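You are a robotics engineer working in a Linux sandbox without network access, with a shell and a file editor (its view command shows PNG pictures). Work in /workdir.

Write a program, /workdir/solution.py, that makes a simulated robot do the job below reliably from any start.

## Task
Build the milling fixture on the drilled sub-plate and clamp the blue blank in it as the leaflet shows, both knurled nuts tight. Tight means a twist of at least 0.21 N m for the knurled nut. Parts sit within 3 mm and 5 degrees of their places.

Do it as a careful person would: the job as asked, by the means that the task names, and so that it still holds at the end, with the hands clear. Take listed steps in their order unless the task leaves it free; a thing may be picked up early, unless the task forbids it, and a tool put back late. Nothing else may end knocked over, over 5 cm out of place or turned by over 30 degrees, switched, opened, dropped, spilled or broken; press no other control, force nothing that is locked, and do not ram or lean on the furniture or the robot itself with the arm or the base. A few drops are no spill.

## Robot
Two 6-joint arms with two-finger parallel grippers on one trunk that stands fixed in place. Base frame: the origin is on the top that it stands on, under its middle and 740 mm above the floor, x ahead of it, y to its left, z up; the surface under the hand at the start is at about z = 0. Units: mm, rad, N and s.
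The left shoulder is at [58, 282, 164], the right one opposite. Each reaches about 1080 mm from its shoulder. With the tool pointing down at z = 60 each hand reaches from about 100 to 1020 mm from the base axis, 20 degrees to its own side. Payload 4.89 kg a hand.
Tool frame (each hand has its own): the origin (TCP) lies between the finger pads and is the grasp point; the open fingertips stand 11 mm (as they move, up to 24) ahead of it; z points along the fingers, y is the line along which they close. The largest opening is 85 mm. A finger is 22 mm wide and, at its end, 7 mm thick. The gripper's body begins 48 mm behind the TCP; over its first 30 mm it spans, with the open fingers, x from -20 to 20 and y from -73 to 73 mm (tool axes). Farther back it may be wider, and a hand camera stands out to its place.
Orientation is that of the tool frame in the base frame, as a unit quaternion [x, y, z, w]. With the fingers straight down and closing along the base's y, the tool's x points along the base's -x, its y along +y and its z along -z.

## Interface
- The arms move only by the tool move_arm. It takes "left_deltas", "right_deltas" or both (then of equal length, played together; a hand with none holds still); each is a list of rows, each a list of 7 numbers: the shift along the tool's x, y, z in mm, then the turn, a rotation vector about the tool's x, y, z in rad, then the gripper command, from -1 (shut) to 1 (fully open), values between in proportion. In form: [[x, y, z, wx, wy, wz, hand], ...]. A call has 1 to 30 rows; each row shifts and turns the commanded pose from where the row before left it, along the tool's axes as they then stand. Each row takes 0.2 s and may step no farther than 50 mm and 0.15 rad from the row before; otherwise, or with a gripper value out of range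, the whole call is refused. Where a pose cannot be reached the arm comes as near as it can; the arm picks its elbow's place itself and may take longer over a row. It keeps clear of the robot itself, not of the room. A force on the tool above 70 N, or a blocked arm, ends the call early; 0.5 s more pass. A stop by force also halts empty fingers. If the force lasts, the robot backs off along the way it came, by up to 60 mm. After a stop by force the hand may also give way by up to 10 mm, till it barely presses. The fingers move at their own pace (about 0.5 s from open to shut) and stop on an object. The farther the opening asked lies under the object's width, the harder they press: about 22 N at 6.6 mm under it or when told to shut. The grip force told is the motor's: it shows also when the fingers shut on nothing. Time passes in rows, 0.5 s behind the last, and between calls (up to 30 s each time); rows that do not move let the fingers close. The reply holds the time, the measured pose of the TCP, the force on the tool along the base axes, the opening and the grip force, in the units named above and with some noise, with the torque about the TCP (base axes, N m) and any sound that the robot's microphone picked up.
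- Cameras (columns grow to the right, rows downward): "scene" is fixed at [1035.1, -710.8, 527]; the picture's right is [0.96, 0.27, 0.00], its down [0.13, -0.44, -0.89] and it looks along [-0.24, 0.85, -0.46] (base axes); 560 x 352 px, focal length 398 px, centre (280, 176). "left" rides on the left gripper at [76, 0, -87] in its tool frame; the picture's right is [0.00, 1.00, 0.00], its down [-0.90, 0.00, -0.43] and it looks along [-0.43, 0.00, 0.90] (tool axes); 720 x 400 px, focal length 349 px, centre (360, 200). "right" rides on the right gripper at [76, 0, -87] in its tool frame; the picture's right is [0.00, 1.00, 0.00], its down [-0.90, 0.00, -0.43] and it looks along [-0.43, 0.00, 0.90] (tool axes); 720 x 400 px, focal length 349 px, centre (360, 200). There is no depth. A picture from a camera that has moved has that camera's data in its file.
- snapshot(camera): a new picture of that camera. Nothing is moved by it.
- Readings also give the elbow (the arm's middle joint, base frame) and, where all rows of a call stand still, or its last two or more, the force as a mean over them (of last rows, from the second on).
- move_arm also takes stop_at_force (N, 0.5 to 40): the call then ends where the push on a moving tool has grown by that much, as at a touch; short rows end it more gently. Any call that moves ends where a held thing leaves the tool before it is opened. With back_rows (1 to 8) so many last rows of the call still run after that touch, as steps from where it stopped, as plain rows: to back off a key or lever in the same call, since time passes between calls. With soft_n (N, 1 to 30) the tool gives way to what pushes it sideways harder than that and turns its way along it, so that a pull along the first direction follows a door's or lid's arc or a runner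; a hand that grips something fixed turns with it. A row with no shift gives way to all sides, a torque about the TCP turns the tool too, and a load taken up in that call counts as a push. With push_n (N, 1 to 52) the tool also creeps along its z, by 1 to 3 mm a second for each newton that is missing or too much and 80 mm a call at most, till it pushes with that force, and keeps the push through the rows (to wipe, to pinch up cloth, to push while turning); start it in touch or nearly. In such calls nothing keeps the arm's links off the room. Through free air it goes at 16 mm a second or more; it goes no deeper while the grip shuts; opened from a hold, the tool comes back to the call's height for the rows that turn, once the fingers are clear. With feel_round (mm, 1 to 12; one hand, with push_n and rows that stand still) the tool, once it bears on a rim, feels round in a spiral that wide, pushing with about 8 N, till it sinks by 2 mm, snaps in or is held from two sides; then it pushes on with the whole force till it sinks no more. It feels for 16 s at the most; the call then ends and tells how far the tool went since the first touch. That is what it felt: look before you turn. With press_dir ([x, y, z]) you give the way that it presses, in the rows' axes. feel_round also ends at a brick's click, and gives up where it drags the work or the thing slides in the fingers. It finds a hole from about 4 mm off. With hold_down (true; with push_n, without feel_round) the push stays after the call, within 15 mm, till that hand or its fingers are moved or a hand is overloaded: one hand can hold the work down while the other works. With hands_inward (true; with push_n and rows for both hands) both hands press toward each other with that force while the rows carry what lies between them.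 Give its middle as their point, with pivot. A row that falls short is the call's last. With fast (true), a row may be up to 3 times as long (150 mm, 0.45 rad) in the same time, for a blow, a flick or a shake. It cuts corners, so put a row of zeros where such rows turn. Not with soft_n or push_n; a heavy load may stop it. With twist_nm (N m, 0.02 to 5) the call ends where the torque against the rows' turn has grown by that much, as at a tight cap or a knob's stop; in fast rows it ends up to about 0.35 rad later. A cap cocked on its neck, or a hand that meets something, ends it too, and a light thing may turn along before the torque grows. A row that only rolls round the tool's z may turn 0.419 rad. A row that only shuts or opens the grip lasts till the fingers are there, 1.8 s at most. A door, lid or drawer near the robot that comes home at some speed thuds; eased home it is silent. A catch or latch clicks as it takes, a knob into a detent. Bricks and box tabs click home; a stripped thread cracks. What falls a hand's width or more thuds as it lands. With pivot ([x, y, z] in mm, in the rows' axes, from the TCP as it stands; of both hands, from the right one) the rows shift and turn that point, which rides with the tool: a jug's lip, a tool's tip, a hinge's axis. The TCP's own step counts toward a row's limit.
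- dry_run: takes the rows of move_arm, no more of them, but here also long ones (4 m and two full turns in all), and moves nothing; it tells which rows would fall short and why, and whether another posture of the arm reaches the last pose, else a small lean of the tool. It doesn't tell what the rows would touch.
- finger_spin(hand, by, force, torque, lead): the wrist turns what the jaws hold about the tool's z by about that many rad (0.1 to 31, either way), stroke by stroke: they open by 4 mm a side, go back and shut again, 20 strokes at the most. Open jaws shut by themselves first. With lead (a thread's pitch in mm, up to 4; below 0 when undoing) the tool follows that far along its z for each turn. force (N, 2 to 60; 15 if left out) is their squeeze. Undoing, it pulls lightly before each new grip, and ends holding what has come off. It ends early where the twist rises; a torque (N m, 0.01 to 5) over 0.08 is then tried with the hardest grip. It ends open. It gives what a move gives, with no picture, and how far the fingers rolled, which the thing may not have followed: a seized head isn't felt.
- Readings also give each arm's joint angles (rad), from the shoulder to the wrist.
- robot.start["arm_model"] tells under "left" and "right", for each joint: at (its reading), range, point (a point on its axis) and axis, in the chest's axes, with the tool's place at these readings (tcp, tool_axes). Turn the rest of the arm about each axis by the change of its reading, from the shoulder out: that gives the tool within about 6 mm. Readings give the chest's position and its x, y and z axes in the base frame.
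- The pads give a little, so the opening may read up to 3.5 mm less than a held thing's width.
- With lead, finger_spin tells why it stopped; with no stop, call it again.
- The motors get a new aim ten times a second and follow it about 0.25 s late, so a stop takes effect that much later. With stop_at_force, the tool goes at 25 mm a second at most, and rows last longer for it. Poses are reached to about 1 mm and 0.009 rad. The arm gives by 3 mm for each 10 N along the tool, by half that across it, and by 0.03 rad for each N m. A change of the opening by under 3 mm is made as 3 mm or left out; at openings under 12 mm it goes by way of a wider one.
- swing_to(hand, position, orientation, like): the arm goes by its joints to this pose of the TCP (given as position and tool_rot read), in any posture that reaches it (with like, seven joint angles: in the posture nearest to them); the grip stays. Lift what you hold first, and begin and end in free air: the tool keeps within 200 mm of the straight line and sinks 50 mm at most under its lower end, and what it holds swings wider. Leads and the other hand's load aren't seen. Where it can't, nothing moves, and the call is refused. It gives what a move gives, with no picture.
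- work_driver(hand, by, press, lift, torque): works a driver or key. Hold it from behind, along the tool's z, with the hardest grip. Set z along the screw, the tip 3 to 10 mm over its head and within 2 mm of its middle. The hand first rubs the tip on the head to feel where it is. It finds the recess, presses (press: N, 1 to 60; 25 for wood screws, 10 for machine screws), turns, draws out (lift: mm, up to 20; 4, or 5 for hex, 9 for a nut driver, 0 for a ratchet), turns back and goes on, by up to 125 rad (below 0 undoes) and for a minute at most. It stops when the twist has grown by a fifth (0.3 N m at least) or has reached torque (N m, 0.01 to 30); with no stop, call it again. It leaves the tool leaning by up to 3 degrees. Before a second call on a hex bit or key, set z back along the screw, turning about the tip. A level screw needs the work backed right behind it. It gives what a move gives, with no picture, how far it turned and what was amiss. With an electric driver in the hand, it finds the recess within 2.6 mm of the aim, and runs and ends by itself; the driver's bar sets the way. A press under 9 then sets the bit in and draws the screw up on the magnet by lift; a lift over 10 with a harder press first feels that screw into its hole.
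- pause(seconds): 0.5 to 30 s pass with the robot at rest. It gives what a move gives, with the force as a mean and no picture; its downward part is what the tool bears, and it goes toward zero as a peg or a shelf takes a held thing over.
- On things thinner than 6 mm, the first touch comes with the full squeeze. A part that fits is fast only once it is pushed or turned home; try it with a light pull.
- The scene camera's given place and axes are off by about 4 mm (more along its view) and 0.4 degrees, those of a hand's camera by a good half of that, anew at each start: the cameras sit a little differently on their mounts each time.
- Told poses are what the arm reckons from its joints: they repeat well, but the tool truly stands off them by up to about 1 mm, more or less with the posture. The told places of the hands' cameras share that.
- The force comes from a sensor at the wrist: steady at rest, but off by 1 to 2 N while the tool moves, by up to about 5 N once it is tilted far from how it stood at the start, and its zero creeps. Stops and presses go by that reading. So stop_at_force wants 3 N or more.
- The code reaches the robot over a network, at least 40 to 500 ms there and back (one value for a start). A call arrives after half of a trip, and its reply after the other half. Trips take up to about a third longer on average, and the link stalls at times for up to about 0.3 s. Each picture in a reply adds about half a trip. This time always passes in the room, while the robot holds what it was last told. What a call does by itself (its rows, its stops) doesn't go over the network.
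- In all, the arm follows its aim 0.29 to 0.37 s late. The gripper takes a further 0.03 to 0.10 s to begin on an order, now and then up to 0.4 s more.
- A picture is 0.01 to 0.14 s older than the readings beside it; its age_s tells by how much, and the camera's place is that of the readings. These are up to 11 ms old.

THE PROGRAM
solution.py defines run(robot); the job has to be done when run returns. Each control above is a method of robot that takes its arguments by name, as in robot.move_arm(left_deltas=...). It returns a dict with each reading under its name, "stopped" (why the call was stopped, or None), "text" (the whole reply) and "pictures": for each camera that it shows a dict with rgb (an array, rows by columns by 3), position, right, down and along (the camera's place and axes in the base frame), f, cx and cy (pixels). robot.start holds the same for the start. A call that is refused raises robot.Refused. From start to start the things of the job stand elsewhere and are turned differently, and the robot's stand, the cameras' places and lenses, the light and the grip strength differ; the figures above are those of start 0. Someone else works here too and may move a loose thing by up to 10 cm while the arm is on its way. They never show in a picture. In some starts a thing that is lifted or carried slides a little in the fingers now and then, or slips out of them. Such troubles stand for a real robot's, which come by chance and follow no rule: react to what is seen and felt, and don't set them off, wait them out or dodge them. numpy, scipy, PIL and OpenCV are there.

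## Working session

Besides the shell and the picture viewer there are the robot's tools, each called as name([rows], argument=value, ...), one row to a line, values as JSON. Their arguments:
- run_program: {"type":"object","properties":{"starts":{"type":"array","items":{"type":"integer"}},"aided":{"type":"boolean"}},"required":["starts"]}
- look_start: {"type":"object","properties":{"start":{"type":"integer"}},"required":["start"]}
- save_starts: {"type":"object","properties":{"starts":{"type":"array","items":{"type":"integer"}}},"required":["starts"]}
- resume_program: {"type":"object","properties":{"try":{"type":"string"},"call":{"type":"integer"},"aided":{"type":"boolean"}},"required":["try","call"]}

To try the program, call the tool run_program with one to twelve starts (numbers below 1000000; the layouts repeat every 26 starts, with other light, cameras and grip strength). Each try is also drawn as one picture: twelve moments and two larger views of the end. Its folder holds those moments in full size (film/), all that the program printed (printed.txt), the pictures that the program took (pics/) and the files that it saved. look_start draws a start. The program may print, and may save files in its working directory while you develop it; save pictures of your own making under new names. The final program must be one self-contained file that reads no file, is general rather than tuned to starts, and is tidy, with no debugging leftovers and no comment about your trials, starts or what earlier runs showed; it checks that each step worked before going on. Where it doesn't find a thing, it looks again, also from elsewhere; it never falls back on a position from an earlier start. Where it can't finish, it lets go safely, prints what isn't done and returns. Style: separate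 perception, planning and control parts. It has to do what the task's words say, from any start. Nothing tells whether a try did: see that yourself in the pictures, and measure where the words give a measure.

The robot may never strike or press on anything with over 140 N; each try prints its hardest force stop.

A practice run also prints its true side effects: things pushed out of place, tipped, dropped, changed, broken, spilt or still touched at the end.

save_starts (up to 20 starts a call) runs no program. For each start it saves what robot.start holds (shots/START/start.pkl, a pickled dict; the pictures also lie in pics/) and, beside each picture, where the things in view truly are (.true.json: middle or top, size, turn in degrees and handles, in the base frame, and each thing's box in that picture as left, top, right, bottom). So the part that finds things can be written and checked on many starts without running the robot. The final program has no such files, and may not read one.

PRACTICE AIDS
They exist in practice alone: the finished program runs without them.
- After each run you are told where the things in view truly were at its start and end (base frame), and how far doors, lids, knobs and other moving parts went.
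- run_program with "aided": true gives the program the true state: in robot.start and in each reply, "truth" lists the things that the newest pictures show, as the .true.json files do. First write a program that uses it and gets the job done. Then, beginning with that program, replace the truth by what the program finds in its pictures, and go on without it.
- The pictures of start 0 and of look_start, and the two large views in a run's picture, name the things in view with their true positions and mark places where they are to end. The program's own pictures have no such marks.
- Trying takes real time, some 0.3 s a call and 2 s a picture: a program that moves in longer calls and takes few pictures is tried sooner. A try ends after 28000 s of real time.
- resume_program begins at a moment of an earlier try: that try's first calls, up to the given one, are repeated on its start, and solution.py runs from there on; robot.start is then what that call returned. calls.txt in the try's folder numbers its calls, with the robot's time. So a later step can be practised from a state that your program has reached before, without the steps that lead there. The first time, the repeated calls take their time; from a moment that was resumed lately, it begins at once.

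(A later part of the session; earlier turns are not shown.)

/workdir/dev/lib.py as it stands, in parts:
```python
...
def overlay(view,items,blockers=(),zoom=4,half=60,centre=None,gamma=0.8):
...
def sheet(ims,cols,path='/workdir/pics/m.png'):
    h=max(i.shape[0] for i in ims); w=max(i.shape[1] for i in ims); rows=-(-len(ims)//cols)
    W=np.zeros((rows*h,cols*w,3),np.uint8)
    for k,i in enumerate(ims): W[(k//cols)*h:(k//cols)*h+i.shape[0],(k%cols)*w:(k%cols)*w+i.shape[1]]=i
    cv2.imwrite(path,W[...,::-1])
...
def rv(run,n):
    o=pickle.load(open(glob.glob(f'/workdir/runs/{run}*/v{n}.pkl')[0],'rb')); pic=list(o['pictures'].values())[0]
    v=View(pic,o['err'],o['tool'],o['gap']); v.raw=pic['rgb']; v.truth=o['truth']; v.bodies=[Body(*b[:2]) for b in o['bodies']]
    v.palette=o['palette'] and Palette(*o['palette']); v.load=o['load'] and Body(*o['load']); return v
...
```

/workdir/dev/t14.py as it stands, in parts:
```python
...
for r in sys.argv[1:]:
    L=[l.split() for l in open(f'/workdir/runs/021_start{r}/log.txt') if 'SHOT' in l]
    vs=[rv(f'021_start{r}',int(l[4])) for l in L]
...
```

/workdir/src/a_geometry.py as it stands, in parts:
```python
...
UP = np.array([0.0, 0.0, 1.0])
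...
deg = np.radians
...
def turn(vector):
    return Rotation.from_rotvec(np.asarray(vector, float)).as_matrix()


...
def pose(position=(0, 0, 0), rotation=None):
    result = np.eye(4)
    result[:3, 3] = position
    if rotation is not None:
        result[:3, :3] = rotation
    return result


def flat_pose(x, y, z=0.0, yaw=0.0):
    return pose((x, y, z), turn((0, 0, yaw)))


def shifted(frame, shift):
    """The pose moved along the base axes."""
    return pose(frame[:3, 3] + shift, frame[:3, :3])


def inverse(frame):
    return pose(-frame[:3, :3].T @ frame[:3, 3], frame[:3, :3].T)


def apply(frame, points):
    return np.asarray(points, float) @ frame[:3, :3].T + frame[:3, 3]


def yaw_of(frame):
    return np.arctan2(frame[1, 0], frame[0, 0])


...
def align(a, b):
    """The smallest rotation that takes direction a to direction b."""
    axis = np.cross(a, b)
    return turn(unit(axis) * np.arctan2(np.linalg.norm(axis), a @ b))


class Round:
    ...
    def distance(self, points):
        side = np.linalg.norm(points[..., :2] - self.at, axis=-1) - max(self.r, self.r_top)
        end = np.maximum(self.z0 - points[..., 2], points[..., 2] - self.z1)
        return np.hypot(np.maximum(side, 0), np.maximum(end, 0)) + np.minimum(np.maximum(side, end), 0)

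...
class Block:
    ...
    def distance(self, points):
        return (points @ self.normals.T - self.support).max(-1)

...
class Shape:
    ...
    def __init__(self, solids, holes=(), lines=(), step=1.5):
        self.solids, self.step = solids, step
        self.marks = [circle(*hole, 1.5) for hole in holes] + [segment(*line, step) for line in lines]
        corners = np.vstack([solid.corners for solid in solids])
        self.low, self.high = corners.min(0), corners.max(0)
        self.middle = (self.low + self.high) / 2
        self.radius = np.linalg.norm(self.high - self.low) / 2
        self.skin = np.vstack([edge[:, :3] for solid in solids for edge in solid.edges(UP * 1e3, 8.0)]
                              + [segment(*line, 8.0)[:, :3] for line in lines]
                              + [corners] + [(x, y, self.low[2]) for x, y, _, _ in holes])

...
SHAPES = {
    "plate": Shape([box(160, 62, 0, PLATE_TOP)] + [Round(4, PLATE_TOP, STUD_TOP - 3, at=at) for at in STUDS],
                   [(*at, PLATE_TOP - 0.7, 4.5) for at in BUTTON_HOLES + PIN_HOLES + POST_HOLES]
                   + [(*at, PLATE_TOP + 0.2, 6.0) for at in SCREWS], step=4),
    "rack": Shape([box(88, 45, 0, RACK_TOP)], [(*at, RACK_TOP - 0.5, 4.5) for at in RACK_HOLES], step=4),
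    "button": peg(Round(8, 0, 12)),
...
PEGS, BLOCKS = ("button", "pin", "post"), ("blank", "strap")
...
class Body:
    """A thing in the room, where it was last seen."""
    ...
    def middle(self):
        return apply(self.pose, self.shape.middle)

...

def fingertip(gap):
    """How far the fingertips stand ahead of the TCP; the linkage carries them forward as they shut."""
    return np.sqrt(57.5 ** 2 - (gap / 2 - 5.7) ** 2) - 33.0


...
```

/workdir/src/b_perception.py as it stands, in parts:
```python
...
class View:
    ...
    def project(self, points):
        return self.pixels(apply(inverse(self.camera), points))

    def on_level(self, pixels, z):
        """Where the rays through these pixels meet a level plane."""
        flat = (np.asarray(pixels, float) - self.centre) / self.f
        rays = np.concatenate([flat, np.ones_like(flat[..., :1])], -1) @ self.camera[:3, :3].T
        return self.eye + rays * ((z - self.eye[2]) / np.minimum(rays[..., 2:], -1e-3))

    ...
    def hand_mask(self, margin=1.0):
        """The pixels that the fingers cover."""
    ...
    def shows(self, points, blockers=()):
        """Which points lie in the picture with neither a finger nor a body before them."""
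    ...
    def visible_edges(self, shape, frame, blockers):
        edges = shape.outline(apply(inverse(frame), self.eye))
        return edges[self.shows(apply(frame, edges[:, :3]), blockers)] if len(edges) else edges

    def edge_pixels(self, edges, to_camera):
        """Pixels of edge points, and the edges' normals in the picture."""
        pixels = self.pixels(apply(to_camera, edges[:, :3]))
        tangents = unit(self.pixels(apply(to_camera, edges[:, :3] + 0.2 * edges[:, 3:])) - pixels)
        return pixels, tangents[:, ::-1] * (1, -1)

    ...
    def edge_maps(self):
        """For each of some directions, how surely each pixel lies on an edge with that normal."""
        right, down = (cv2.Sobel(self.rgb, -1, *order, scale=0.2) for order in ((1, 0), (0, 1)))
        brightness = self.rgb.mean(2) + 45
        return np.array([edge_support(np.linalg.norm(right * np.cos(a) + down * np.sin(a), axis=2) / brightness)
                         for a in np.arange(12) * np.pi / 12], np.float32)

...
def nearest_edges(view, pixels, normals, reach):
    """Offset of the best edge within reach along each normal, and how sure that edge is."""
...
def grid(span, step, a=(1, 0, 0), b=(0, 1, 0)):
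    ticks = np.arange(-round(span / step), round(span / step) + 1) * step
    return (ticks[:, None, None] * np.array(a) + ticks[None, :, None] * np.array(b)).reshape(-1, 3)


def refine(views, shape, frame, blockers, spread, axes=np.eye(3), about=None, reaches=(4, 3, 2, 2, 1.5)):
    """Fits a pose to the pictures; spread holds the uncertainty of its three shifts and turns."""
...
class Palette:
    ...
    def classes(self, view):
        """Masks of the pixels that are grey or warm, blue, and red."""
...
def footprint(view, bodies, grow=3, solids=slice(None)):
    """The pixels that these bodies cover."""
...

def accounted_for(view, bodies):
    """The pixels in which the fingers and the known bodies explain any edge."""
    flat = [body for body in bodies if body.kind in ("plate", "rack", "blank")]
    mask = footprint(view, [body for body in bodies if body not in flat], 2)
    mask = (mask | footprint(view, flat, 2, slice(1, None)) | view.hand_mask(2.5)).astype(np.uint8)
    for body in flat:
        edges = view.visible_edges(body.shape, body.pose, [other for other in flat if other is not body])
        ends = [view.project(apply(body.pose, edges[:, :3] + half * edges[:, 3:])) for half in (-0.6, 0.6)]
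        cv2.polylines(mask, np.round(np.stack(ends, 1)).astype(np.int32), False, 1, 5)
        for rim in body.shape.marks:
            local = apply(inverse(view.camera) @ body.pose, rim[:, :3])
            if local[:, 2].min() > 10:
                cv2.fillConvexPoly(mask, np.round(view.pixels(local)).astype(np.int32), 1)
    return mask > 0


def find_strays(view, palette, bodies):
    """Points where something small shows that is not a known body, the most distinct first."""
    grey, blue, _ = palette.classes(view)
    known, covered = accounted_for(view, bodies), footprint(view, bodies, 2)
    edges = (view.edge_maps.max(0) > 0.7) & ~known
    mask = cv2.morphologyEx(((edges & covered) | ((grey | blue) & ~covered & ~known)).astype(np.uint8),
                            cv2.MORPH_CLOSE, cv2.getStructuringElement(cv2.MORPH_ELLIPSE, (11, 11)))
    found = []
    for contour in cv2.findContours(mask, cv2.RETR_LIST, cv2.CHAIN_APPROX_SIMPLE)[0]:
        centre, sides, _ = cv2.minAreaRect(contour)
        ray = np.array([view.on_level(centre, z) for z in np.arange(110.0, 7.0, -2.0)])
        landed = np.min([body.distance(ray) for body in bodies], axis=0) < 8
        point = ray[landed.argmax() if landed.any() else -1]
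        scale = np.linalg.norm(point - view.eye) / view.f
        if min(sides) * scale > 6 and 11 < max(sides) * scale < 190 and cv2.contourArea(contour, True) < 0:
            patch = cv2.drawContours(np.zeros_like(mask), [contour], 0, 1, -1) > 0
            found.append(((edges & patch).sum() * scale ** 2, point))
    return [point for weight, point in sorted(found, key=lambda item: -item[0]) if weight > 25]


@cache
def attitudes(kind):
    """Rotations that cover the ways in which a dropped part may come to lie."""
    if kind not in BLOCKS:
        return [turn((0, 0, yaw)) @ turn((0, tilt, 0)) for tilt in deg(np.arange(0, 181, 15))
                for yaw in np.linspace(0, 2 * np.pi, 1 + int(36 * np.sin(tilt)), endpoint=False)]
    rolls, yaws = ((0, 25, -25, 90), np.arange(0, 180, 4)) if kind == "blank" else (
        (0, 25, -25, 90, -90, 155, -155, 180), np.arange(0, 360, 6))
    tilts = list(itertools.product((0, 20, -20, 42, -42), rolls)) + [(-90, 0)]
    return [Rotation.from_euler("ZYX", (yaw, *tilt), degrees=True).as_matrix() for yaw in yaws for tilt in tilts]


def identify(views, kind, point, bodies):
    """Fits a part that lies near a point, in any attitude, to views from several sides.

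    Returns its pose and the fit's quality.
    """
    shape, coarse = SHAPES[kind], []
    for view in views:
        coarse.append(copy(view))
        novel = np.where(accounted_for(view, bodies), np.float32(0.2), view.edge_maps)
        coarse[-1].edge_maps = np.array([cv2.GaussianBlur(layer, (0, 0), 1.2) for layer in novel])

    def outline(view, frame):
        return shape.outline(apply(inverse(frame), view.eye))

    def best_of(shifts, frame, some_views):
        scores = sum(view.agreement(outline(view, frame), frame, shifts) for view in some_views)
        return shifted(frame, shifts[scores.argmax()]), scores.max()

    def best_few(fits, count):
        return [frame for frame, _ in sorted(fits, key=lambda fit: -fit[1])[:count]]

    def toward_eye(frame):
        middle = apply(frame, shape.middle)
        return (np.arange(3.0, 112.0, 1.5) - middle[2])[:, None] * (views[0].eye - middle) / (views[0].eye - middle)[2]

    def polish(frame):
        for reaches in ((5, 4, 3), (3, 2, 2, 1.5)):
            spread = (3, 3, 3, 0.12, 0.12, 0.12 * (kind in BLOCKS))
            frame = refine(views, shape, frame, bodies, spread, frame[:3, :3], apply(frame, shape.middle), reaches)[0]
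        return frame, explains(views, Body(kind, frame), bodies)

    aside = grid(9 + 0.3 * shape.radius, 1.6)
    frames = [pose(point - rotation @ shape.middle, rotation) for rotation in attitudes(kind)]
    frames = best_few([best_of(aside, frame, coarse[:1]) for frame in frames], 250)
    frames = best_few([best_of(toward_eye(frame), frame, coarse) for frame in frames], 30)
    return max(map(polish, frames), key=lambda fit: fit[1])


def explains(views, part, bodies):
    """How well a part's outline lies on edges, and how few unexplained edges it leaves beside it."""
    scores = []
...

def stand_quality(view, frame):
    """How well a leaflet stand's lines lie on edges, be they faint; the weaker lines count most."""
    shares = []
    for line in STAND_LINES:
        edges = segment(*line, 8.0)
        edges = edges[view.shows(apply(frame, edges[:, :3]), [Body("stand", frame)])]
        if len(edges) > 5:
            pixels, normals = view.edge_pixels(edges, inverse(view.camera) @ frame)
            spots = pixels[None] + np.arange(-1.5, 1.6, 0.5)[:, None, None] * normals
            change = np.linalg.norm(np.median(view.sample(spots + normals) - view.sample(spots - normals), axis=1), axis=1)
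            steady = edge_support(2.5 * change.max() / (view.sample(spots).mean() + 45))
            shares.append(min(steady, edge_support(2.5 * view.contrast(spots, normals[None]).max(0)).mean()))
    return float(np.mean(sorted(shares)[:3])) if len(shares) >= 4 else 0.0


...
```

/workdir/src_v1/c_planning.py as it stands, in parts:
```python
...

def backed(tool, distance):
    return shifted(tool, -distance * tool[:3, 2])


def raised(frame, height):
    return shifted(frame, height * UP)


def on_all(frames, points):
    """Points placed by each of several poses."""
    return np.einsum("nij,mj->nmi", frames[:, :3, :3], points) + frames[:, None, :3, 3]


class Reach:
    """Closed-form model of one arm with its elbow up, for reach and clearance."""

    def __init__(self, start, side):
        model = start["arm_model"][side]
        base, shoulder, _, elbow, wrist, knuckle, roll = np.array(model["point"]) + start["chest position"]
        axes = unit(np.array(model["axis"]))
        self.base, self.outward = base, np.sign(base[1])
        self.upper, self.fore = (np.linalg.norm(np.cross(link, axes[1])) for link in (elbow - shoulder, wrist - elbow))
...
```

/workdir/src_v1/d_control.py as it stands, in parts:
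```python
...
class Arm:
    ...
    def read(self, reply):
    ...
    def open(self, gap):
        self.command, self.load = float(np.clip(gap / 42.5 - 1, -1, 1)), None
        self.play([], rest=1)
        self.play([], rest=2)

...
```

```bash
cd /workdir && ls runs | tr '\n' ' '; echo; for r in 53 57 58; do grep -E "DROP|SHOT" runs/021_start$r/log.txt | cut -c1-330; echo; done; cat dev/t13.py
```

```text
002_start1 003_start0 004_start27 004_start28 004_start29 004_start30 004_start32 004_start33 004_start34 004_start35 004_start36 005_start29 006_start34 007_start0 008_start6 008_start8 009_start6 009_start8 010_start6 010_start8 011_start10 012_start6 013_start26 014_start27 015_start27 016_start27 017_start28 018_start27 018_start28 019_start27 019_start28 020_start26 020_start29 020_start30 020_start31 020_start32 020_start33 020_start34 020_start35 021_start53 021_start54 021_start57 021_start58 
[366 727] DROP nut [832.2 288.1 101.9]
[371 732] SHOT nut 54 [832. 288.   0.] [([825.0, 389.0, 9.0], 167.0, 0, [0.0, 18.0]), ([832.0, 291.0, 9.0], 177.0, 0, [0.0, 18.0])]
[374 737] SHOT nut 55 [832. 288.   0.] [([825.0, 389.0, 9.0], 167.0, 0, [0.0, 18.0]), ([832.0, 291.0, 9.0], 177.0, 0, [0.0, 18.0])]
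[388 764] DROP nut [799.2 126.4 140.5]
[393 770] SHOT nut 57 [799. 126.   0.] [([756.0, -100.0, 9.0], 80.0, 180, [0.0, 18.0]), ([832.0, 291.0, 9.0], 177.0, 0, [0.0, 18.0])]
[396 774] SHOT nut 58 [799. 126.   0.] [([756.0, -100.0, 9.0], 80.0, 180, [0.0, 18.0]), ([832.0, 291.0, 9.0], 177.0, 0, [0.0, 18.0])]
[412 803] DROP washer [834.  200.7 139.7]
[417 809] SHOT washer 60 [834. 201.   0.] [([853.0, 171.0, 64.0], -122.0, 180, [60.0, 68.0]), ([981.0, 397.0, 4.0], 173.0, 0, [0.0, 8.0])]
[420 813] SHOT washer 61 [834. 201.   0.] [([853.0, 171.0, 64.0], -122.0, 180, [60.0, 68.0]), ([981.0, 397.0, 4.0], 173.0, 0, [0.0, 8.0])]
[436 842] DROP washer [856.7  80.6 113.5]
[441 848] SHOT washer 63 [857.  81.   0.] [([853.0, 171.0, 64.0], -122.0, 180, [60.0, 68.0]), ([861.0, 80.0, 64.0], 155.0, 0, [60.0, 68.0])]
[444 853] SHOT washer 64 [857.  81.   0.] [([853.0, 171.0, 64.0], -122.0, 180, [60.0, 68.0]), ([861.0, 80.0, 64.0], 155.0, 0, [60.0, 68.0])]
[460 884] DROP strap [818.8 221.4 114.6]
[465 892] SHOT strap 66 [819. 221.   0.] [([706.0, 395.0, 6.0], 58.0, 0, [0.0, 12.0]), ([680.0, 195.0, 6.0], 131.0, 180, [0.0, 12.0])]
[468 896] SHOT strap 67 [819. 221.   0.] [([706.0, 395.0, 6.0], 58.0, 0, [0.0, 12.0]), ([680.0, 195.0, 6.0], 131.0, 180, [0.0, 12.0])]
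[482 926] DROP strap [777.6 182.8  93.9]
[487 932] SHOT strap 69 [778. 183.   0.] [([754.0, 192.0, 22.0], -25.0, 23, [-1.0, 45.0]), ([680.0, 195.0, 6.0], 131.0, 180, [0.0, 12.0])]
[490 936] SHOT strap 70 [778. 183.   0.] [([754.0, 192.0, 22.0], -25.0, 23, [-1.0, 45.0]), ([680.0, 195.0, 6.0], 131.0, 180, [0.0, 12.0])]

[65 117] DROP button [ 842.1 -119.2   86.6]
[70 123] SHOT button 17 [ 842. -119.    0.] [([865.0, -256.0, 18.0], -180.0, 0, [6.0, 30.0]), ([865.0, -212.0, 18.0], -180.0, 0, [6.0, 30.0]), ([641.0, -172.0, 8.0], 37.0, 90, [-1.0, 17.0])]
[73 127] SHOT button 18 [ 842. -119.    0.] [([865.0, -256.0, 18.0], -180.0, 0, [6.0, 30.0]), ([865.0, -212.0, 18.0], -180.0, 0, [6.0, 30.0]), ([641.0, -172.0, 8.0], 37.0, 90, [-1.0, 17.0])]
[90 159] DROP button [ 837.1 -118.6   82.5]
[95 164] SHOT button 20 [ 837. -119.    0.] [([865.0, -256.0, 18.0], -180.0, 0, [6.0, 30.0]), ([848.0, -131.0, 26.0], 128.0, 90, [15.0, 37.0]), ([641.0, -172.0, 8.0], 37.0, 90, [-1.0, 17.0])]
[98 169] SHOT button 21 [ 837. -119.    0.] [([865.0, -256.0, 18.0], -180.0, 0, [6.0, 30.0]), ([848.0, -131.0, 26.0], 128.0, 90, [15.0, 37.0]), ([641.0, -172.0, 8.0], 37.0, 90, [-1.0, 17.0])]
[114 201] DROP button [ 829.9 -117.5   84.7]
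[119 207] SHOT button 23 [ 830. -117.    0.] [([864.0, -136.0, 26.0], -9.0, 90, [16.0, 36.0]), ([912.0, -206.0, 12.0], -136.0, 180, [0.0, 24.0]), ([641.0, -172.0, 8.0], 37.0, 90, [-1.0, 17.0])]
[122 212] SHOT button 24 [ 830. -117.    0.] [([864.0, -136.0, 26.0], -9.0, 90, [16.0, 36.0]), ([912.0, -206.0, 12.0], -136.0, 180, [0.0, 24.0]), ([641.0, -172.0, 8.0], 37.0, 90, [-1.0, 17.0])]
[137 240] DROP pin [793.2  43.5 113.8]
[142 248] SHOT pin 26 [793.  43.   0.] [([815.0, -168.0, 26.0], -180.0, 0, [6.0, 46.0]), ([796.0, 45.0, 44.0], 111.0, 0, [24.0, 64.0])]
[145 252] SHOT pin 27 [793.  43.   0.] [([815.0, -168.0, 26.0], -180.0, 0, [6.0, 46.0]), ([796.0, 45.0, 44.0], 111.0, 0, [24.0, 64.0])]
[161 288] DROP pin [792.   49.1 115.1]
[166 296] SHOT pin 29 [792.  49.   0.] [([800.0, 61.0, 32.0], -5.0, 90, [21.0, 43.0]), ([795.0, 11.0, 32.0], -180.0, 90, [21.0, 43.0])]
[169 299] SHOT pin 30 [792.  49.   0.] [([800.0, 61.0, 32.0], -5.0, 90, [21.0, 43.0]), ([795.0, 11.0, 32.0], -180.0, 90, [21.0, 43.0])]
[183 324] DROP post [ 823.1 -130.4   80.7]
[188 330] SHOT post 32 [ 823. -130.    0.] [([815.0, -256.0, 34.0], -180.0, 0, [6.0, 61.0]), ([793.0, -69.0, 10.0], -58.0, 90, [-4.0, 24.0])]
[191 334] SHOT post 33 [ 823. -130.    0.] [([815.0, -256.0, 34.0], -180.0, 0, [6.0, 61.0]), ([793.0, -69.0, 10.0], -58.0, 90, [-4.0, 24.0])]
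[205 359] DROP post [ 823.4 -157.    80.8]
[210 365] SHOT post 35 [ 823. -157.    0.] [([827.0, -143.0, 28.0], -178.0, 90, [14.0, 42.0]), ([793.0, -69.0, 10.0], -58.0, 90, [-4.0, 24.0])]
[213 369] SHOT post 36 [ 823. -157.    0.] [([827.0, -143.0, 28.0], -178.0, 90, [14.0, 42.0]), ([793.0, -69.0, 10.0], -58.0, 90, [-4.0, 24.0])]

[63 112] DROP button [834.5 -92.7  89.7]
[68 118] SHOT button 17 [834. -93.   0.] [([865.0, -256.0, 18.0], -180.0, 0, [6.0, 30.0]), ([865.0, -212.0, 18.0], -180.0, 0, [6.0, 30.0]), ([869.0, -82.0, 8.0], -47.0, 90, [0.0, 16.0])]
[71 123] SHOT button 18 [834. -93.   0.] [([865.0, -256.0, 18.0], -180.0, 0, [6.0, 30.0]), ([865.0, -212.0, 18.0], -180.0, 0, [6.0, 30.0]), ([869.0, -82.0, 8.0], -47.0, 90, [0.0, 16.0])]
[88 157] DROP button [802.8  -6.   95.9]
[93 165] SHOT button 20 [803.  -6.   0.] [([865.0, -256.0, 18.0], -180.0, 0, [6.0, 30.0]), ([817.0, 46.0, 36.0], -53.0, 180, [24.0, 48.0]), ([869.0, -82.0, 8.0], -47.0, 90, [0.0, 16.0])]
[96 170] SHOT button 21 [803.  -6.   0.] [([817.0, 46.0, 36.0], -53.0, 180, [24.0, 48.0]), ([869.0, -82.0, 8.0], -47.0, 90, [0.0, 16.0])]
[112 198] DROP button [ 856.8 -211.3   74.7]
[117 203] SHOT button 23 [ 857. -211.    0.] [([860.0, -163.0, 30.0], 132.0, 180, [18.0, 42.0]), ([817.0, 46.0, 36.0], -53.0, 180, [24.0, 48.0]), ([869.0, -82.0, 8.0], -47.0, 90, [0.0, 16.0])]
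[120 207] SHOT button 24 [ 857. -211.    0.] [([860.0, -163.0, 30.0], 132.0, 180, [18.0, 42.0]), ([817.0, 46.0, 36.0], -53.0, 180, [24.0, 48.0]), ([869.0, -82.0, 8.0], -47.0, 90, [0.0, 16.0])]
[136 235] DROP pin [812.  -70.5  84.8]
[141 241] SHOT pin 26 [812. -71.   0.] [([815.0, -168.0, 26.0], -180.0, 0, [6.0, 46.0]), ([810.0, -64.0, 17.0], 159.0, 44, [-5.0, 38.0])]
[144 244] SHOT pin 27 [812. -71.   0.] [([815.0, -168.0, 26.0], -180.0, 0, [6.0, 46.0]), ([810.0, -64.0, 17.0], 159.0, 44, [-5.0, 38.0])]
[160 280] DROP pin [791.9  55.3 116.8]
[165 288] SHOT pin 29 [792.  55.   0.] [([796.0, 62.0, 44.0], -25.0, 0, [24.0, 64.0]), ([810.0, -64.0, 17.0], 159.0, 44, [-5.0, 38.0])]
[168 292] SHOT pin 30 [792.  55.   0.] [([796.0, 62.0, 44.0], -25.0, 0, [24.0, 64.0]), ([810.0, -64.0, 17.0], 159.0, 44, [-5.0, 38.0])]
[185 320] DROP post [ 819.  -179.    79.2]
[190 325] SHOT post 32 [ 819. -179.    0.] [([815.0, -256.0, 34.0], -180.0, 0, [6.0, 61.0]), ([819.0, -150.0, 28.0], 160.0, 90, [16.0, 40.0])]
[193 330] SHOT post 33 [ 819. -179.    0.] [([815.0, -256.0, 34.0], -180.0, 0, [6.0, 61.0]), ([819.0, -150.0, 28.0], 160.0, 90, [16.0, 40.0])]
[207 354] DROP post [ 827.  -116.5   81.9]
[212 360] SHOT post 35 [ 827. -117.    0.] [([830.0, -85.0, 19.0], -167.0, 121, [-7.0, 45.0]), ([602.0, -130.0, 10.0], -3.0, 90, [-4.0, 24.0])]
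[215 364] SHOT post 36 [ 827. -117.    0.] [([830.0, -85.0, 19.0], -167.0, 121, [-7.0, 45.0]), ([602.0, -130.0, 10.0], -3.0, 90, [-4.0, 24.0])]

exec(open('/workdir/dev/lib.py').read())
ims=[]
_rs=refit_stand
for run in sys.argv[1:]:
    known=[]
    for n in (2,3):
        v=rv(run,n); t=time.time(); log=[]
        def refit_stand(view,frame):
            r=_rs(view,frame); log.append(r); return r
        s=find_stand(v,[v.bodies[0]]+known)
        if s: known.append(s)
        log.sort(key=lambda r:-r[1])
        print(run,n,[(*f[:2,3].round().tolist(),round(np.degrees(yaw_of(f))),round(q,2)) for f,q in log[:7]],round(time.time()-t,1),[(t['centre'],t['yaw']) for t in v.truth if t['name']=='leaflet'])
        v.bodies=[]; ims.append(full(v,[s] if s else []))
sheet(ims,2)
```

```bash
cd /workdir && python3 - <<'E'
import re
p='src/b_perception.py'; s=open(p).read()
old=s[s.index('def accounted_for'):s.index('@cache\ndef attitudes')]
new='''def accounted_for(view, bodies):
    """The pixels in which the fingers and the known bodies explain any edge."""
    flat = [body for body in bodies if body.kind in ("plate", "rack", "blank")]
    mask = view.hand_mask(2.5)
    for body in bodies:
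        before = [other for other in flat if other is not body and other.middle[2] > body.middle[2] + 10]
        own = footprint(view, [body], 2, slice(body in flat, None)).astype(np.uint8)
        edges = view.visible_edges(body.shape, body.pose, before) if body in flat else ()
        if len(edges):
            ends = [view.project(apply(body.pose, edges[:, :3] + half * edges[:, 3:])) for half in (-0.6, 0.6)]
            cv2.polylines(own, np.round(np.stack(ends, 1)).astype(np.int32), False, 1, 5)
            for rim in (apply(body.pose, mark[:, :3]) for mark in body.shape.marks):
                if view.shows(rim, before).all():
                    cv2.fillConvexPoly(own, np.round(view.project(rim)).astype(np.int32), 1)
        if body not in flat and not view.shows(apply(body.pose, body.shape.skin), before).any():
            continue
        mask |= own > 0
    return mask


def find_strays(view, palette, bodies):
    """Points where something small shows that is not a known body, the most distinct first."""
    grey, blue, _ = palette.classes(view)
    known, covered = accounted_for(view, bodies), footprint(view, bodies, 2)
    edges = (view.edge_maps.max(0) > 0.7) & ~known
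    mask = cv2.morphologyEx(((edges & covered) | ((grey | blue) & ~covered & ~known)).astype(np.uint8),
                            cv2.MORPH_CLOSE, cv2.getStructuringElement(cv2.MORPH_ELLIPSE, (11, 11)))
    found = []
    for contour in cv2.findContours(mask, cv2.RETR_LIST, cv2.CHAIN_APPROX_SIMPLE)[0]:
        if cv2.contourArea(contour, True) >= 0 or contour.min() < 1 or np.any(contour > view.size - 2):
            continue
        centre, sides, _ = cv2.minAreaRect(contour)
        ray = np.array([view.on_level(centre, z) for z in np.arange(110.0, 7.0, -2.0)])
        landed = np.min([body.distance(ray) for body in bodies], axis=0) < 8
        point = ray[landed.argmax() if landed.any() else -1]
        scale = np.linalg.norm(point - view.eye) / view.f
        if min(sides) * scale > 6 and 11 < max(sides) * scale < 190:
            patch = cv2.drawContours(np.zeros_like(mask), [contour], 0, 1, -1) > 0
            found.append(((edges & patch).sum() * scale ** 2, point))
    return [point for weight, point in sorted(found, key=lambda item: -item[0]) if weight > 25]


'''
open(p,'w').write(s.replace(old,new))
E
cat > dev/t15.py <<'E'
exec(open('/workdir/dev/lib.py').read())
ims=[]
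for r in sys.argv[1:]:
    L=[l for l in open(f'/workdir/runs/021_start{r}/log.txt') if 'SHOT' in l]
    prev=[]
    for a,b in zip(L[::2],L[1::2]):
        kind=a.split()[3]; vs=[rv(f'021_start{r}',int(l.split()[4])) for l in (a,b)]
        tr=eval(a[a.index('[(['):])
        known=[x.middle for x in vs[0].bodies]
        tr=[t for t in tr if min(np.linalg.norm(np.array(t[0])-k) for k in known)>6 and t[0] not in prev]
        for t in tr:
            prev.append(t[0]); c=np.array(t[0])
            vis=[v for v in vs if v.shows(c[None])[0]]
            if len(vis)<2: print(r,kind,t,'not in both views'); continue
            pts=find_strays(vs[0],vs[0].palette,vs[0].bodies)
            p=min(pts,key=lambda p:np.linalg.norm(p-c),default=None)
            if p is None or np.linalg.norm(p-c)>35: print(r,kind,t,'NO STRAY',p); continue
            t0=time.time(); f,q=identify(vs,kind,p,vs[0].bodies)
            print(r,kind,t,'stray off',(p-c).round(),'=> err',(apply(f,SHAPES[kind].middle)-c).round(1),'tilt',round(np.degrees(np.arccos(f[2,2]))),'q',round(q,2),round(time.time()-t0,1),'s',flush=True)
            h=max(30,SHAPES[kind].radius*1.7)
            for v in vs: ims.append(overlay(v,[(kind,f)],v.bodies,zoom=100/h,half=h))
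sheet(ims,8)
E
python3 dev/t15.py 53 57 58
```

```text
53 nut ([832.0, 291.0, 9.0], 177.0, 0, [0.0, 18.0]) stray off [ 1.  1. -1.] => err [-0.9  0.4 -3.7] tilt 4 q 0.82 5.5 s
53 nut ([756.0, -100.0, 9.0], 80.0, 180, [0.0, 18.0]) not in both views
53 washer ([853.0, 171.0, 64.0], -122.0, 180, [60.0, 68.0]) stray off [-1. -0.  2.] => err [-0.5  0.1  0.2] tilt 10 q 0.82 4.1 s
53 washer ([861.0, 80.0, 64.0], 155.0, 0, [60.0, 68.0]) stray off [-10.   0.   2.] => err [-1.1  0.7  0.9] tilt 177 q 0.73 3.2 s
53 strap ([680.0, 195.0, 6.0], 131.0, 180, [0.0, 12.0]) NO STRAY [845.5  170.17  66.  ]
53 strap ([754.0, 192.0, 22.0], -25.0, 23, [-1.0, 45.0]) stray off [  4.   2. -14.] => err [-1.1  0.7 -1.7] tilt 23 q 0.74 22.8 s
57 button ([641.0, -172.0, 8.0], 37.0, 90, [-1.0, 17.0]) not in both views
57 button ([848.0, -131.0, 26.0], 128.0, 90, [15.0, 37.0]) stray off [-2. -2. -2.] => err [-0.1  0.2 -0.9] tilt 91 q 0.76 3.4 s
57 button ([864.0, -136.0, 26.0], -9.0, 90, [16.0, 36.0]) stray off [-2. -2. -2.] => err [ 0.4 -3.6 -8.5] tilt 11 q 0.54 3.1 s
57 button ([912.0, -206.0, 12.0], -136.0, 180, [0.0, 24.0]) stray off [ 2. -1. -4.] => err [ 0.8 -0.3 -1.6] tilt 179 q 0.73 3.2 s
57 pin ([796.0, 45.0, 44.0], 111.0, 0, [24.0, 64.0]) stray off [  3.  -2. -12.] => err [-0.8  0.9  1.8] tilt 2 q 0.79 4.8 s
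57 pin ([800.0, 61.0, 32.0], -5.0, 90, [21.0, 43.0]) stray off [ -6. -23.   0.] => err [ -5.1 -44.   -8.7] tilt 165 q 0.36 3.7 s
57 pin ([795.0, 11.0, 32.0], -180.0, 90, [21.0, 43.0]) stray off [-1. 27.  0.] => err [-0.1  6.  -8.7] tilt 165 q 0.36 3.3 s
57 post ([793.0, -69.0, 10.0], -58.0, 90, [-4.0, 24.0]) stray off [-0.  1. -2.] => err [-2.9 -0.2 -3.9] tilt 128 q 0.42 3.5 s
57 post ([827.0, -143.0, 28.0], -178.0, 90, [14.0, 42.0]) stray off [-3.  1. -4.] => err [-0.4  1.4 -1.5] tilt 88 q 0.57 3.5 s
58 button ([869.0, -82.0, 8.0], -47.0, 90, [0.0, 16.0]) stray off [1. 1. 0.] => err [ 1.3  0.7 -3. ] tilt 92 q 0.69 3.9 s
58 button ([817.0, 46.0, 36.0], -53.0, 180, [24.0, 48.0]) stray off [ 0.  0. -4.] => err [  0.6   1.4 -11.5] tilt 6 q 0.7 5.6 s
58 button ([860.0, -163.0, 30.0], 132.0, 180, [18.0, 42.0]) stray off [  5. -27.  -6.] => err [  4.3  -8.2 -19.6] tilt 42 q 0.22 5.2 s
58 pin ([810.0, -64.0, 17.0], 159.0, 44, [-5.0, 38.0]) stray off [ 3.  1. -9.] => err [ 0.7  1.  -2.9] tilt 40 q 0.63 6.0 s
58 pin ([796.0, 62.0, 44.0], -25.0, 0, [24.0, 64.0]) stray off [  3.   1. -12.] => err [0.6 1.  0.1] tilt 0 q 0.76 3.5 s
58 post ([819.0, -150.0, 28.0], 160.0, 90, [16.0, 40.0]) stray off [ 1.  1. -4.] => err [ 1.3  1.2 -2.7] tilt 89 q 0.58 4.0 s
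58 post ([830.0, -85.0, 19.0], -167.0, 121, [-7.0, 45.0]) stray off [ -7.  14. -11.] => err [-0.6  0.8  0. ] tilt 122 q 0.5 4.4 s
58 post ([602.0, -130.0, 10.0], -3.0, 90, [-4.0, 24.0]) not in both views
```

View /workdir/pics/m.png

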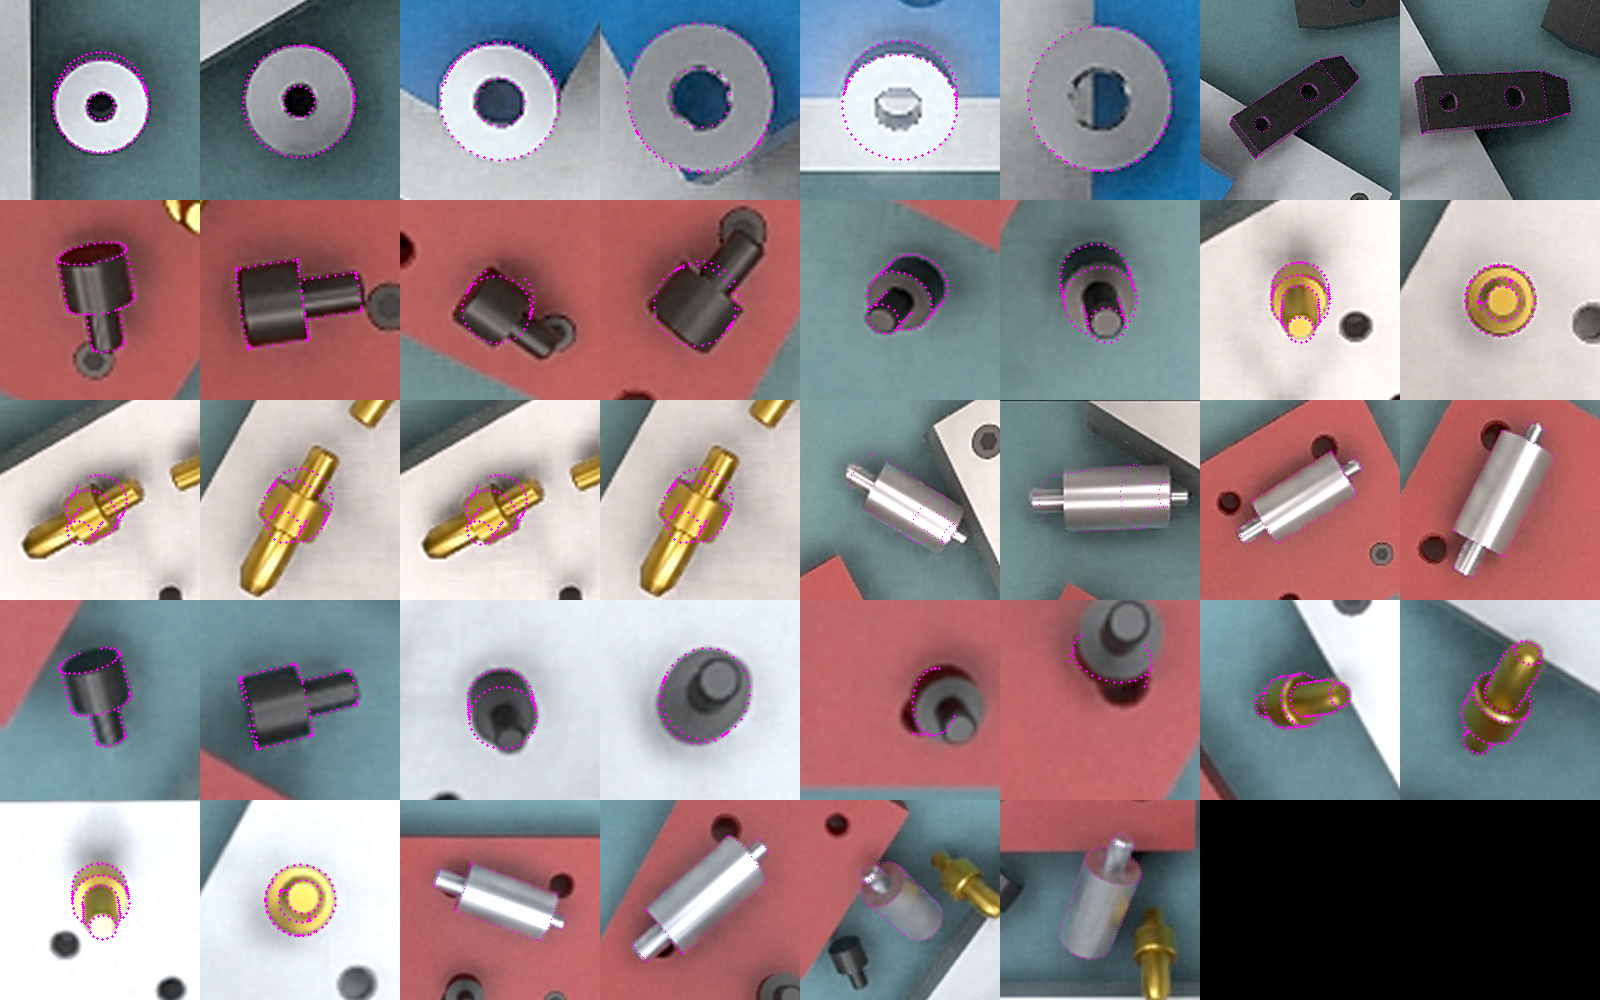

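```bash
cd /workdir && grep -H SLID runs/0{19,20}_*/log.txt | cut -c1-200 | head -40; grep -h "find_held" runs/020_start29/log.txt | cut -c1-260
```

```text
runs/019_start28/log.txt:[90 184] SLID button tool [-8.7 -9.7 16.5] base [ 11.2   7.7 -15.9] tilt 90 at [862.0, 76.0, 32.0]
runs/020_start26/log.txt:[134 273] SLID button tool [-1.8 -0.2  1.1] base [-0.2  1.8 -1.1] tilt 17 at [816.0, -51.0, 62.0]
runs/020_start30/log.txt:[88 154] SLID button tool [1.4 3.3 0.1] base [-0.3  3.6  0.2] tilt 32 at [849.0, 122.0, 50.0]
runs/020_start30/log.txt:[89 159] SLID button tool [ 1.  -2.1  0.7] base [-1.3  2.1 -0.2] tilt 1 at [834.0, 170.0, 48.0]
runs/020_start31/log.txt:[335 643] SLID strap tool [1.7 1.4 0.7] base [ 0.5  2.1 -0.7] tilt 0 at [833.0, 65.0, 106.0]
runs/020_start31/log.txt:[436 824] SLID nut tool [-0.6 -2.2 -2.9] base [-0.6  2.2  2.8] tilt 0 at [835.0, 18.0, 96.0]
runs/020_start31/log.txt:[488 1078] SLID nut tool [ 0.  -1.9 -2.2] base [-0.5  1.9  2.1] tilt 0 at [835.0, 202.0, 96.0]
runs/020_start32/log.txt:[68 119] SLID button tool [-1.1 -0.3 -2.5] base [-1.1 -1.3  2.1] tilt 0 at [851.0, 52.0, 25.0]
runs/020_start32/log.txt:[443 818] SLID nut tool [-0.8  1.4 -1.5] base [-0.9 -1.3  1.5] tilt 0 at [835.0, 18.0, 96.0]
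runs/020_start34/log.txt:[436 874] SLID nut tool [-0.1  1.8 -1.5] base [-0.2 -1.8  1.5] tilt 0 at [835.0, 18.0, 96.0]
runs/020_start34/log.txt:[437 938] SLID nut tool [-1.  -0.9 -1.6] base [-1.2  0.8  1.5] tilt 0 at [835.0, 18.0, 93.0]
runs/020_start34/log.txt:[487 1142] SLID nut tool [-0.9  1.6 -1.5] base [-0.7 -1.8  1.5] tilt 0 at [835.0, 202.0, 96.0]
[68 140]    find_held v17 button[-8.  -0.  28.3]y18.1t35.0 => ([-9.   0.4 28.3]y18.0t34.4 0.54) world [833.5 168.5  48. ]y60.0t0.4TRUTH [834.0, 167.0, 48.0] y150.0 t0 z[36.0, 60.0] 
[92 185]    find_held v20 button[-2.7 -0.  28.5]y30.8t14.0 => ([-2.9  0.3 28.6]y30.7t13.6 0.55) world [849.8  52.6  47.2]y30.0t0.1TRUTH [850.0, 51.0, 48.0] y121.0 t0 z[36.0, 60.0] 
[117 238]    find_held v23 button[-2.4  0.  28.5]y45.9t14.0 => ([-2.3  0.3 28.5]y45.9t13.9 0.55) world [818.2  53.5  47.7]y-45.2t0.3TRUTH [818.0, 53.0, 48.0] y45.0 t2 z[36.0, 60.0] 
[144 293]    find_held v26 pin[-6.2  0.  28.9]y33.2t28.0 => ([-7.2  0.7 28.9]y32.9t26.5 0.66) world [833.5 134.   47.5]y29.8t1.7TRUTH [833.0, 133.0, 56.0] y120.0 t0 z[36.0, 76.0] 
[171 351]    find_held v29 pin[-5.  -0.  28.7]y164.0t21.0 => ([-4.6  0.2 28.7]y164.1t19.4 0.40) world [833.1  86.8  47.9]y-75.0t1.6TRUTH [834.0, 86.0, 56.0] y14.0 t3 z[36.0, 77.0] 
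[193 394]    find_held v32 post[ 0.4  0.  36.8]y90.0t0.0 => ([-0.2  0.6 37. ]y90.0t0.9 0.56) world [834.9 -16.1  48.7]y149.5t1.1TRUTH [836.0, -17.0, 65.0] y-120.0 t0 z[37.0, 92.0] 
[219 448]    find_held v35 post[-9.3  0.  39.2]y133.0t21.0 => ([-8.7  0.2 39.3]y132.9t21.5 0.41) world [835.7 237.3  48. ]y120.1t0.4TRUTH [834.0, 237.0, 64.0] y-150.0 t1 z[36.0, 91.0] 
[240 490]    find_held v38 post[ 0.1  0.  36.2]y90.0t0.0 => ([ 0.3  0.5 36.4]y90.0t0.5 0.59) world [833.9 -16.5  46.8]y150.0t0.2TRUTH [835.0, -17.0, 63.0] y-120.0 t0 z[35.0, 90.0] 
[299 624]    find_held v44 blank[-8.9  0.  27.5]y180.0t35.0 => ([-9.5  0.3 27.8]y-179.8t36.3 0.63) world [835.6 110.3  63.5]y89.9t1.3TRUTH [835.0, 110.0, 76.0] y90.0 t0 z[64.0, 88.0] 
[325 676]    find_held v47 strap[ 5.9 -0.  25.2]y-0.0t0.0 => ([ 4.1  0.5 25.6]y-0.0t0.0 0.77) world [834.3  12.8 102.2]y90.0t0.1TRUTH [834.0, 13.0, 108.0] y-90.0 t0 z[102.0, 115.0] 
[351 727]    find_held v50 strap[-6.3  0.  25.3]y180.0t0.0 => ([-7.9  0.5 25.8]y179.9t0.6 0.75) world [835.9 207.9 101. ]y-89.9t0.8TRUTH [835.0, 208.0, 108.0] y90.0 t0 z[102.0, 114.0] 
[375 774]    find_held v53 washer[ 0.   0.  25.3]y150.0t0.0 => ([-0.4  0.4 25.1]y150.0t1.8 0.77) world [835.6  18.8 102.9]y15.3t2.2TRUTH [835.0, 19.0, 107.0] y-179.0 t1 z[103.0, 111.0] 
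[395 811]    find_held v56 washer[ 0.3  0.  25.5]y60.0t0.0 => ([ 0.2  0.4 25.3]y60.0t1.9 0.76) world [834.6 201.9 101.9]y119.8t1.8TRUTH [833.0, 202.0, 106.0] y175.0 t1 z[102.0, 110.0] 
[418 858]    find_held v59 nut[ 1.4 -0.  29.8]y60.2t7.0 => ([ 2.   0.2 30.1]y60.3t9.5 0.60) world [928.1 298.4  11.6]y120.2t2.5TRUTH [927.0, 298.0, 21.0] y-144.0 t1 z[12.0, 31.0] 
[440 896]    find_held v62 nut[ 0.1  0.  27.9]y60.0t0.0 => ([ 0.7  0.2 28.1]y60.0t2.7 0.49) world [833.3  19.6 102.9]y105.1t2.9TRUTH [833.0, 20.0, 112.0] y-159.0 t1 z[103.0, 122.0] 
[469 1112]    find_held v65 nut[ 1.   0.  29.1]y30.2t7.0 => ([ 1.5 -0.2 29.3]y30.3t8.9 0.50) world [938.9 427.9  11.9]y163.4t2.2TRUTH [938.0, 428.0, 21.0] y-178.0 t1 z[12.0, 31.0] 
[488 1146]    find_held v68 nut[-0.2  0.  28.2]y30.0t0.0 => ([ 0.3  0.1 28.4]y30.0t2.3 0.55) world [833.5 202.6 102.5]y149.9t2.2TRUTH [833.0, 203.0, 112.0] y168.0 t1 z[103.0, 121.0] 
```

```bash
cd /workdir && python3 - <<'E'
p='src/a_geometry.py'; s=open(p).read()
s=s.replace('''def yaw_of(frame):''','''def on_all(frames, points):
    """Points placed by each of several poses."""
    return points @ frames[:, :3, :3].transpose(0, 2, 1) + frames[:, None, :3, 3]


def yaw_of(frame):''')
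s=s.replace('''def inverse(frame):''','''def raised(frame, height):
    return shifted(frame, height * UP)


def backed(tool, distance):
    return shifted(tool, -distance * tool[:3, 2])


def inverse(frame):''')
s=s.replace('''        corners = np.vstack([solid.corners for solid in solids])
        self.low, self.high = corners.min(0), corners.max(0)''','''        self.bores = np.array([hole[:2] for hole in holes] + [s.at for s in solids if isinstance(s, Round)])
        self.corners = corners = np.vstack([solid.corners for solid in solids])
        self.low, self.high = corners.min(0), corners.max(0)''')
s=s.replace('''def fingertip(gap):''','''def support_gap(shape, frames, bodies):
    """How far a part hovers at each pose; below zero, how deep it sinks in, holes and studs aside."""
    points = on_all(np.asarray(frames), shape.skin)
    gap = points[..., 2].min(1)
    for body in bodies:
        clear = body.distance(points, horizon=10.0)
        sunk = clear < 0
        if sunk.any() and len(body.shape.bores):
            local = apply(inverse(body.pose), points[sunk])[:, None, :2]
            clear[sunk] *= np.linalg.norm(local - body.shape.bores, axis=2).min(1) > 5.5
        gap = np.minimum(gap, clear.min(1))
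    return gap


def is_upright(frame):
    return abs(frame[2, 2]) > 0.995


def fingertip(gap):''')
open(p,'w').write(s)

p='src/c_planning.py'; s=open(p).read()
a=s.index('def backed(tool'); b=s.index('class Reach')
open(p,'w').write(s[:a]+s[b:])

p='src/b_perception.py'; s=open(p).read()
old=s[s.index('def identify'):s.index('def stand_quality')]
new='''def identify(views, kind, point, bodies):
    """Fits a part that lies near a point, in any attitude, to views from several sides.

    Returns its pose and the fit's quality.
    """
    shape, sharp, coarse = SHAPES[kind], [], []
    for view in views:
        known = accounted_for(view, bodies)
        sharp.append((view, (view.edge_maps.max(0) > 0.7) & ~known))
        coarse.append(copy(view))
        coarse[-1].edge_maps = np.array([cv2.GaussianBlur(layer, (0, 0), 1.2)
                                         for layer in np.where(known, np.float32(0.2), view.edge_maps)])
    near = [body for body in bodies if body.distance(point[None])[0] < 2 * shape.radius + 80]

    def agreement(frame, shifts, some_views):
        return sum(view.agreement(shape.outline(apply(inverse(frame), view.eye)), frame, shifts) for view in some_views)

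    def rests(frames):
        gap = support_gap(shape, frames, near)
        return np.exp(-(np.minimum(gap, 0) / 5) ** 2) * (0.7 + 0.3 * np.exp(-(np.maximum(gap, 0) / 5) ** 2))

    def sideways(frame):
        shifts = grid(9 + 0.3 * shape.radius, 1.6)
        scores = agreement(frame, shifts, coarse[:1])
        return shifted(frame, shifts[scores.argmax()]), scores.max()

    def in_depth(frame):
        ray = views[0].eye - apply(frame, shape.middle)
        shifts = (np.arange(3.0, 112.0, 1.5) - apply(frame, shape.middle)[2])[:, None] * ray / ray[2]
        scores = agreement(frame, shifts, coarse)
        best = np.argsort(-scores)[:8]
        scores = scores[best] * rests([shifted(frame, shift) for shift in shifts[best]])
        return shifted(frame, shifts[best[scores.argmax()]]), scores.max()

    def judged(frame):
        part = Body(kind, frame)
        return frame, rests([frame])[0] * np.mean([explains(view, novel, part, near) for view, novel in sharp])

    def polished(frame):
        for reaches in ((5, 4, 3), (3, 2, 2, 1.5)):
            spread = (3, 3, 3, 0.12, 0.12, 0.12 * (kind in BLOCKS))
            frame = refine(views, shape, frame, near, spread, frame[:3, :3], apply(frame, shape.middle), reaches)[0]
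        return judged(frame)

    def settled(frame):
        frame = lowered(shape, squared(kind, frame), near)
        spread = (3, 3, 0, 0, 0, 0.1 * (kind in BLOCKS or not is_upright(frame)))
        frame, quality = judged(refine(views, shape, frame, near, spread, about=apply(frame, shape.middle))[0])
        return frame, 1.15 * quality

    fits = [(pose(point - rotation @ shape.middle, rotation), 0.0) for rotation in attitudes(kind)]
    for stage, count in ((sideways, None), (in_depth, 250), (polished, 30)):
        fits = sorted((stage(frame) for frame, _ in fits[:count]), key=lambda fit: -fit[1])
    frame, quality = max(fits[:1] + [settled(frame) for frame, _ in fits[:8]], key=lambda fit: fit[1])
    return standard(kind, frame), quality


def explains(view, novel, part, bodies):
    """How well a part's outline lies on edges, and how few of the novel edges it leaves beside it."""
    outline = part.shape.outline(apply(inverse(part.pose), view.eye))
    edges = view.visible_edges(part.shape, part.pose, bodies)
    if len(edges) < 12:
        return 0.2
    offset, weight = nearest_edges(view, *view.edge_pixels(edges, inverse(view.camera) @ part.pose), 1.5)
    matched = (weight * np.exp(-0.5 * (offset / 0.8) ** 2)).sum() + 0.3 * (len(outline) - len(edges))
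    covered = (novel & footprint(view, [part], 2)).sum() / (1.0 + (novel & footprint(view, [part], 10)).sum())
    return matched / len(outline) * covered


def turned_in_place(kind, frame, rotation):
    """The part turned about its middle to a new attitude."""
    middle = SHAPES[kind].middle
    return pose(apply(frame, middle) - rotation @ middle, rotation)


def standard(kind, frame):
    """Of the poses in which a part looks the same, the one with its z and then its x uppermost."""
    if kind in ("blank", "washer") and frame[2, 2] < 0:
        frame = turned_in_place(kind, frame, frame[:3, :3] @ turn((np.pi, 0, 0)))
    if kind not in BLOCKS and not is_upright(frame):
        frame = frame @ flat_pose(0, 0, 0, np.arctan2(frame[2, 1], frame[2, 0]))
    return frame


def squared(kind, frame):
    """The part set square to the table if it nearly is."""
    frame = standard(kind, frame)
    axis = frame[:3, np.abs(frame[2, :3]).argmax()]
    if abs(axis[2]) < np.cos(deg(14)):
        return frame
    return turned_in_place(kind, frame, align(axis * np.sign(axis[2]), UP) @ frame[:3, :3])


def lowered(shape, frame, bodies):
    """The part moved up or down a little, to where it bears on something."""
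    frames = [raised(frame, height) for height in np.arange(6.0, -5.0, -0.25)]
    sunk = support_gap(shape, frames, bodies) < -0.2
    return frames[sunk.argmax() - 1] if sunk.any() and not sunk[0] else frame


'''
open(p,'w').write(s.replace(old,new))
E
python3 dev/t15.py 53 57 58
```

```text
/workdir/dev/t15.py:19: RuntimeWarning: invalid value encountered in arccos
  print(r,kind,t,'stray off',(p-c).round(),'=> err',(apply(f,SHAPES[kind].middle)-c).round(1),'tilt',round(np.degrees(np.arccos(f[2,2]))),'q',round(q,2),round(time.time()-t0,1),'s',flush=True)
Traceback (most recent call last):
  File "/workdir/dev/t15.py", line 19, in <module>
    print(r,kind,t,'stray off',(p-c).round(),'=> err',(apply(f,SHAPES[kind].middle)-c).round(1),'tilt',round(np.degrees(np.arccos(f[2,2]))),'q',round(q,2),round(time.time()-t0,1),'s',flush=True)
                                                                                                       ~~~~~^^^^^^^^^^^^^^^^^^^^^^^^^^^^^^^
ValueError: cannot convert float NaN to integer
```

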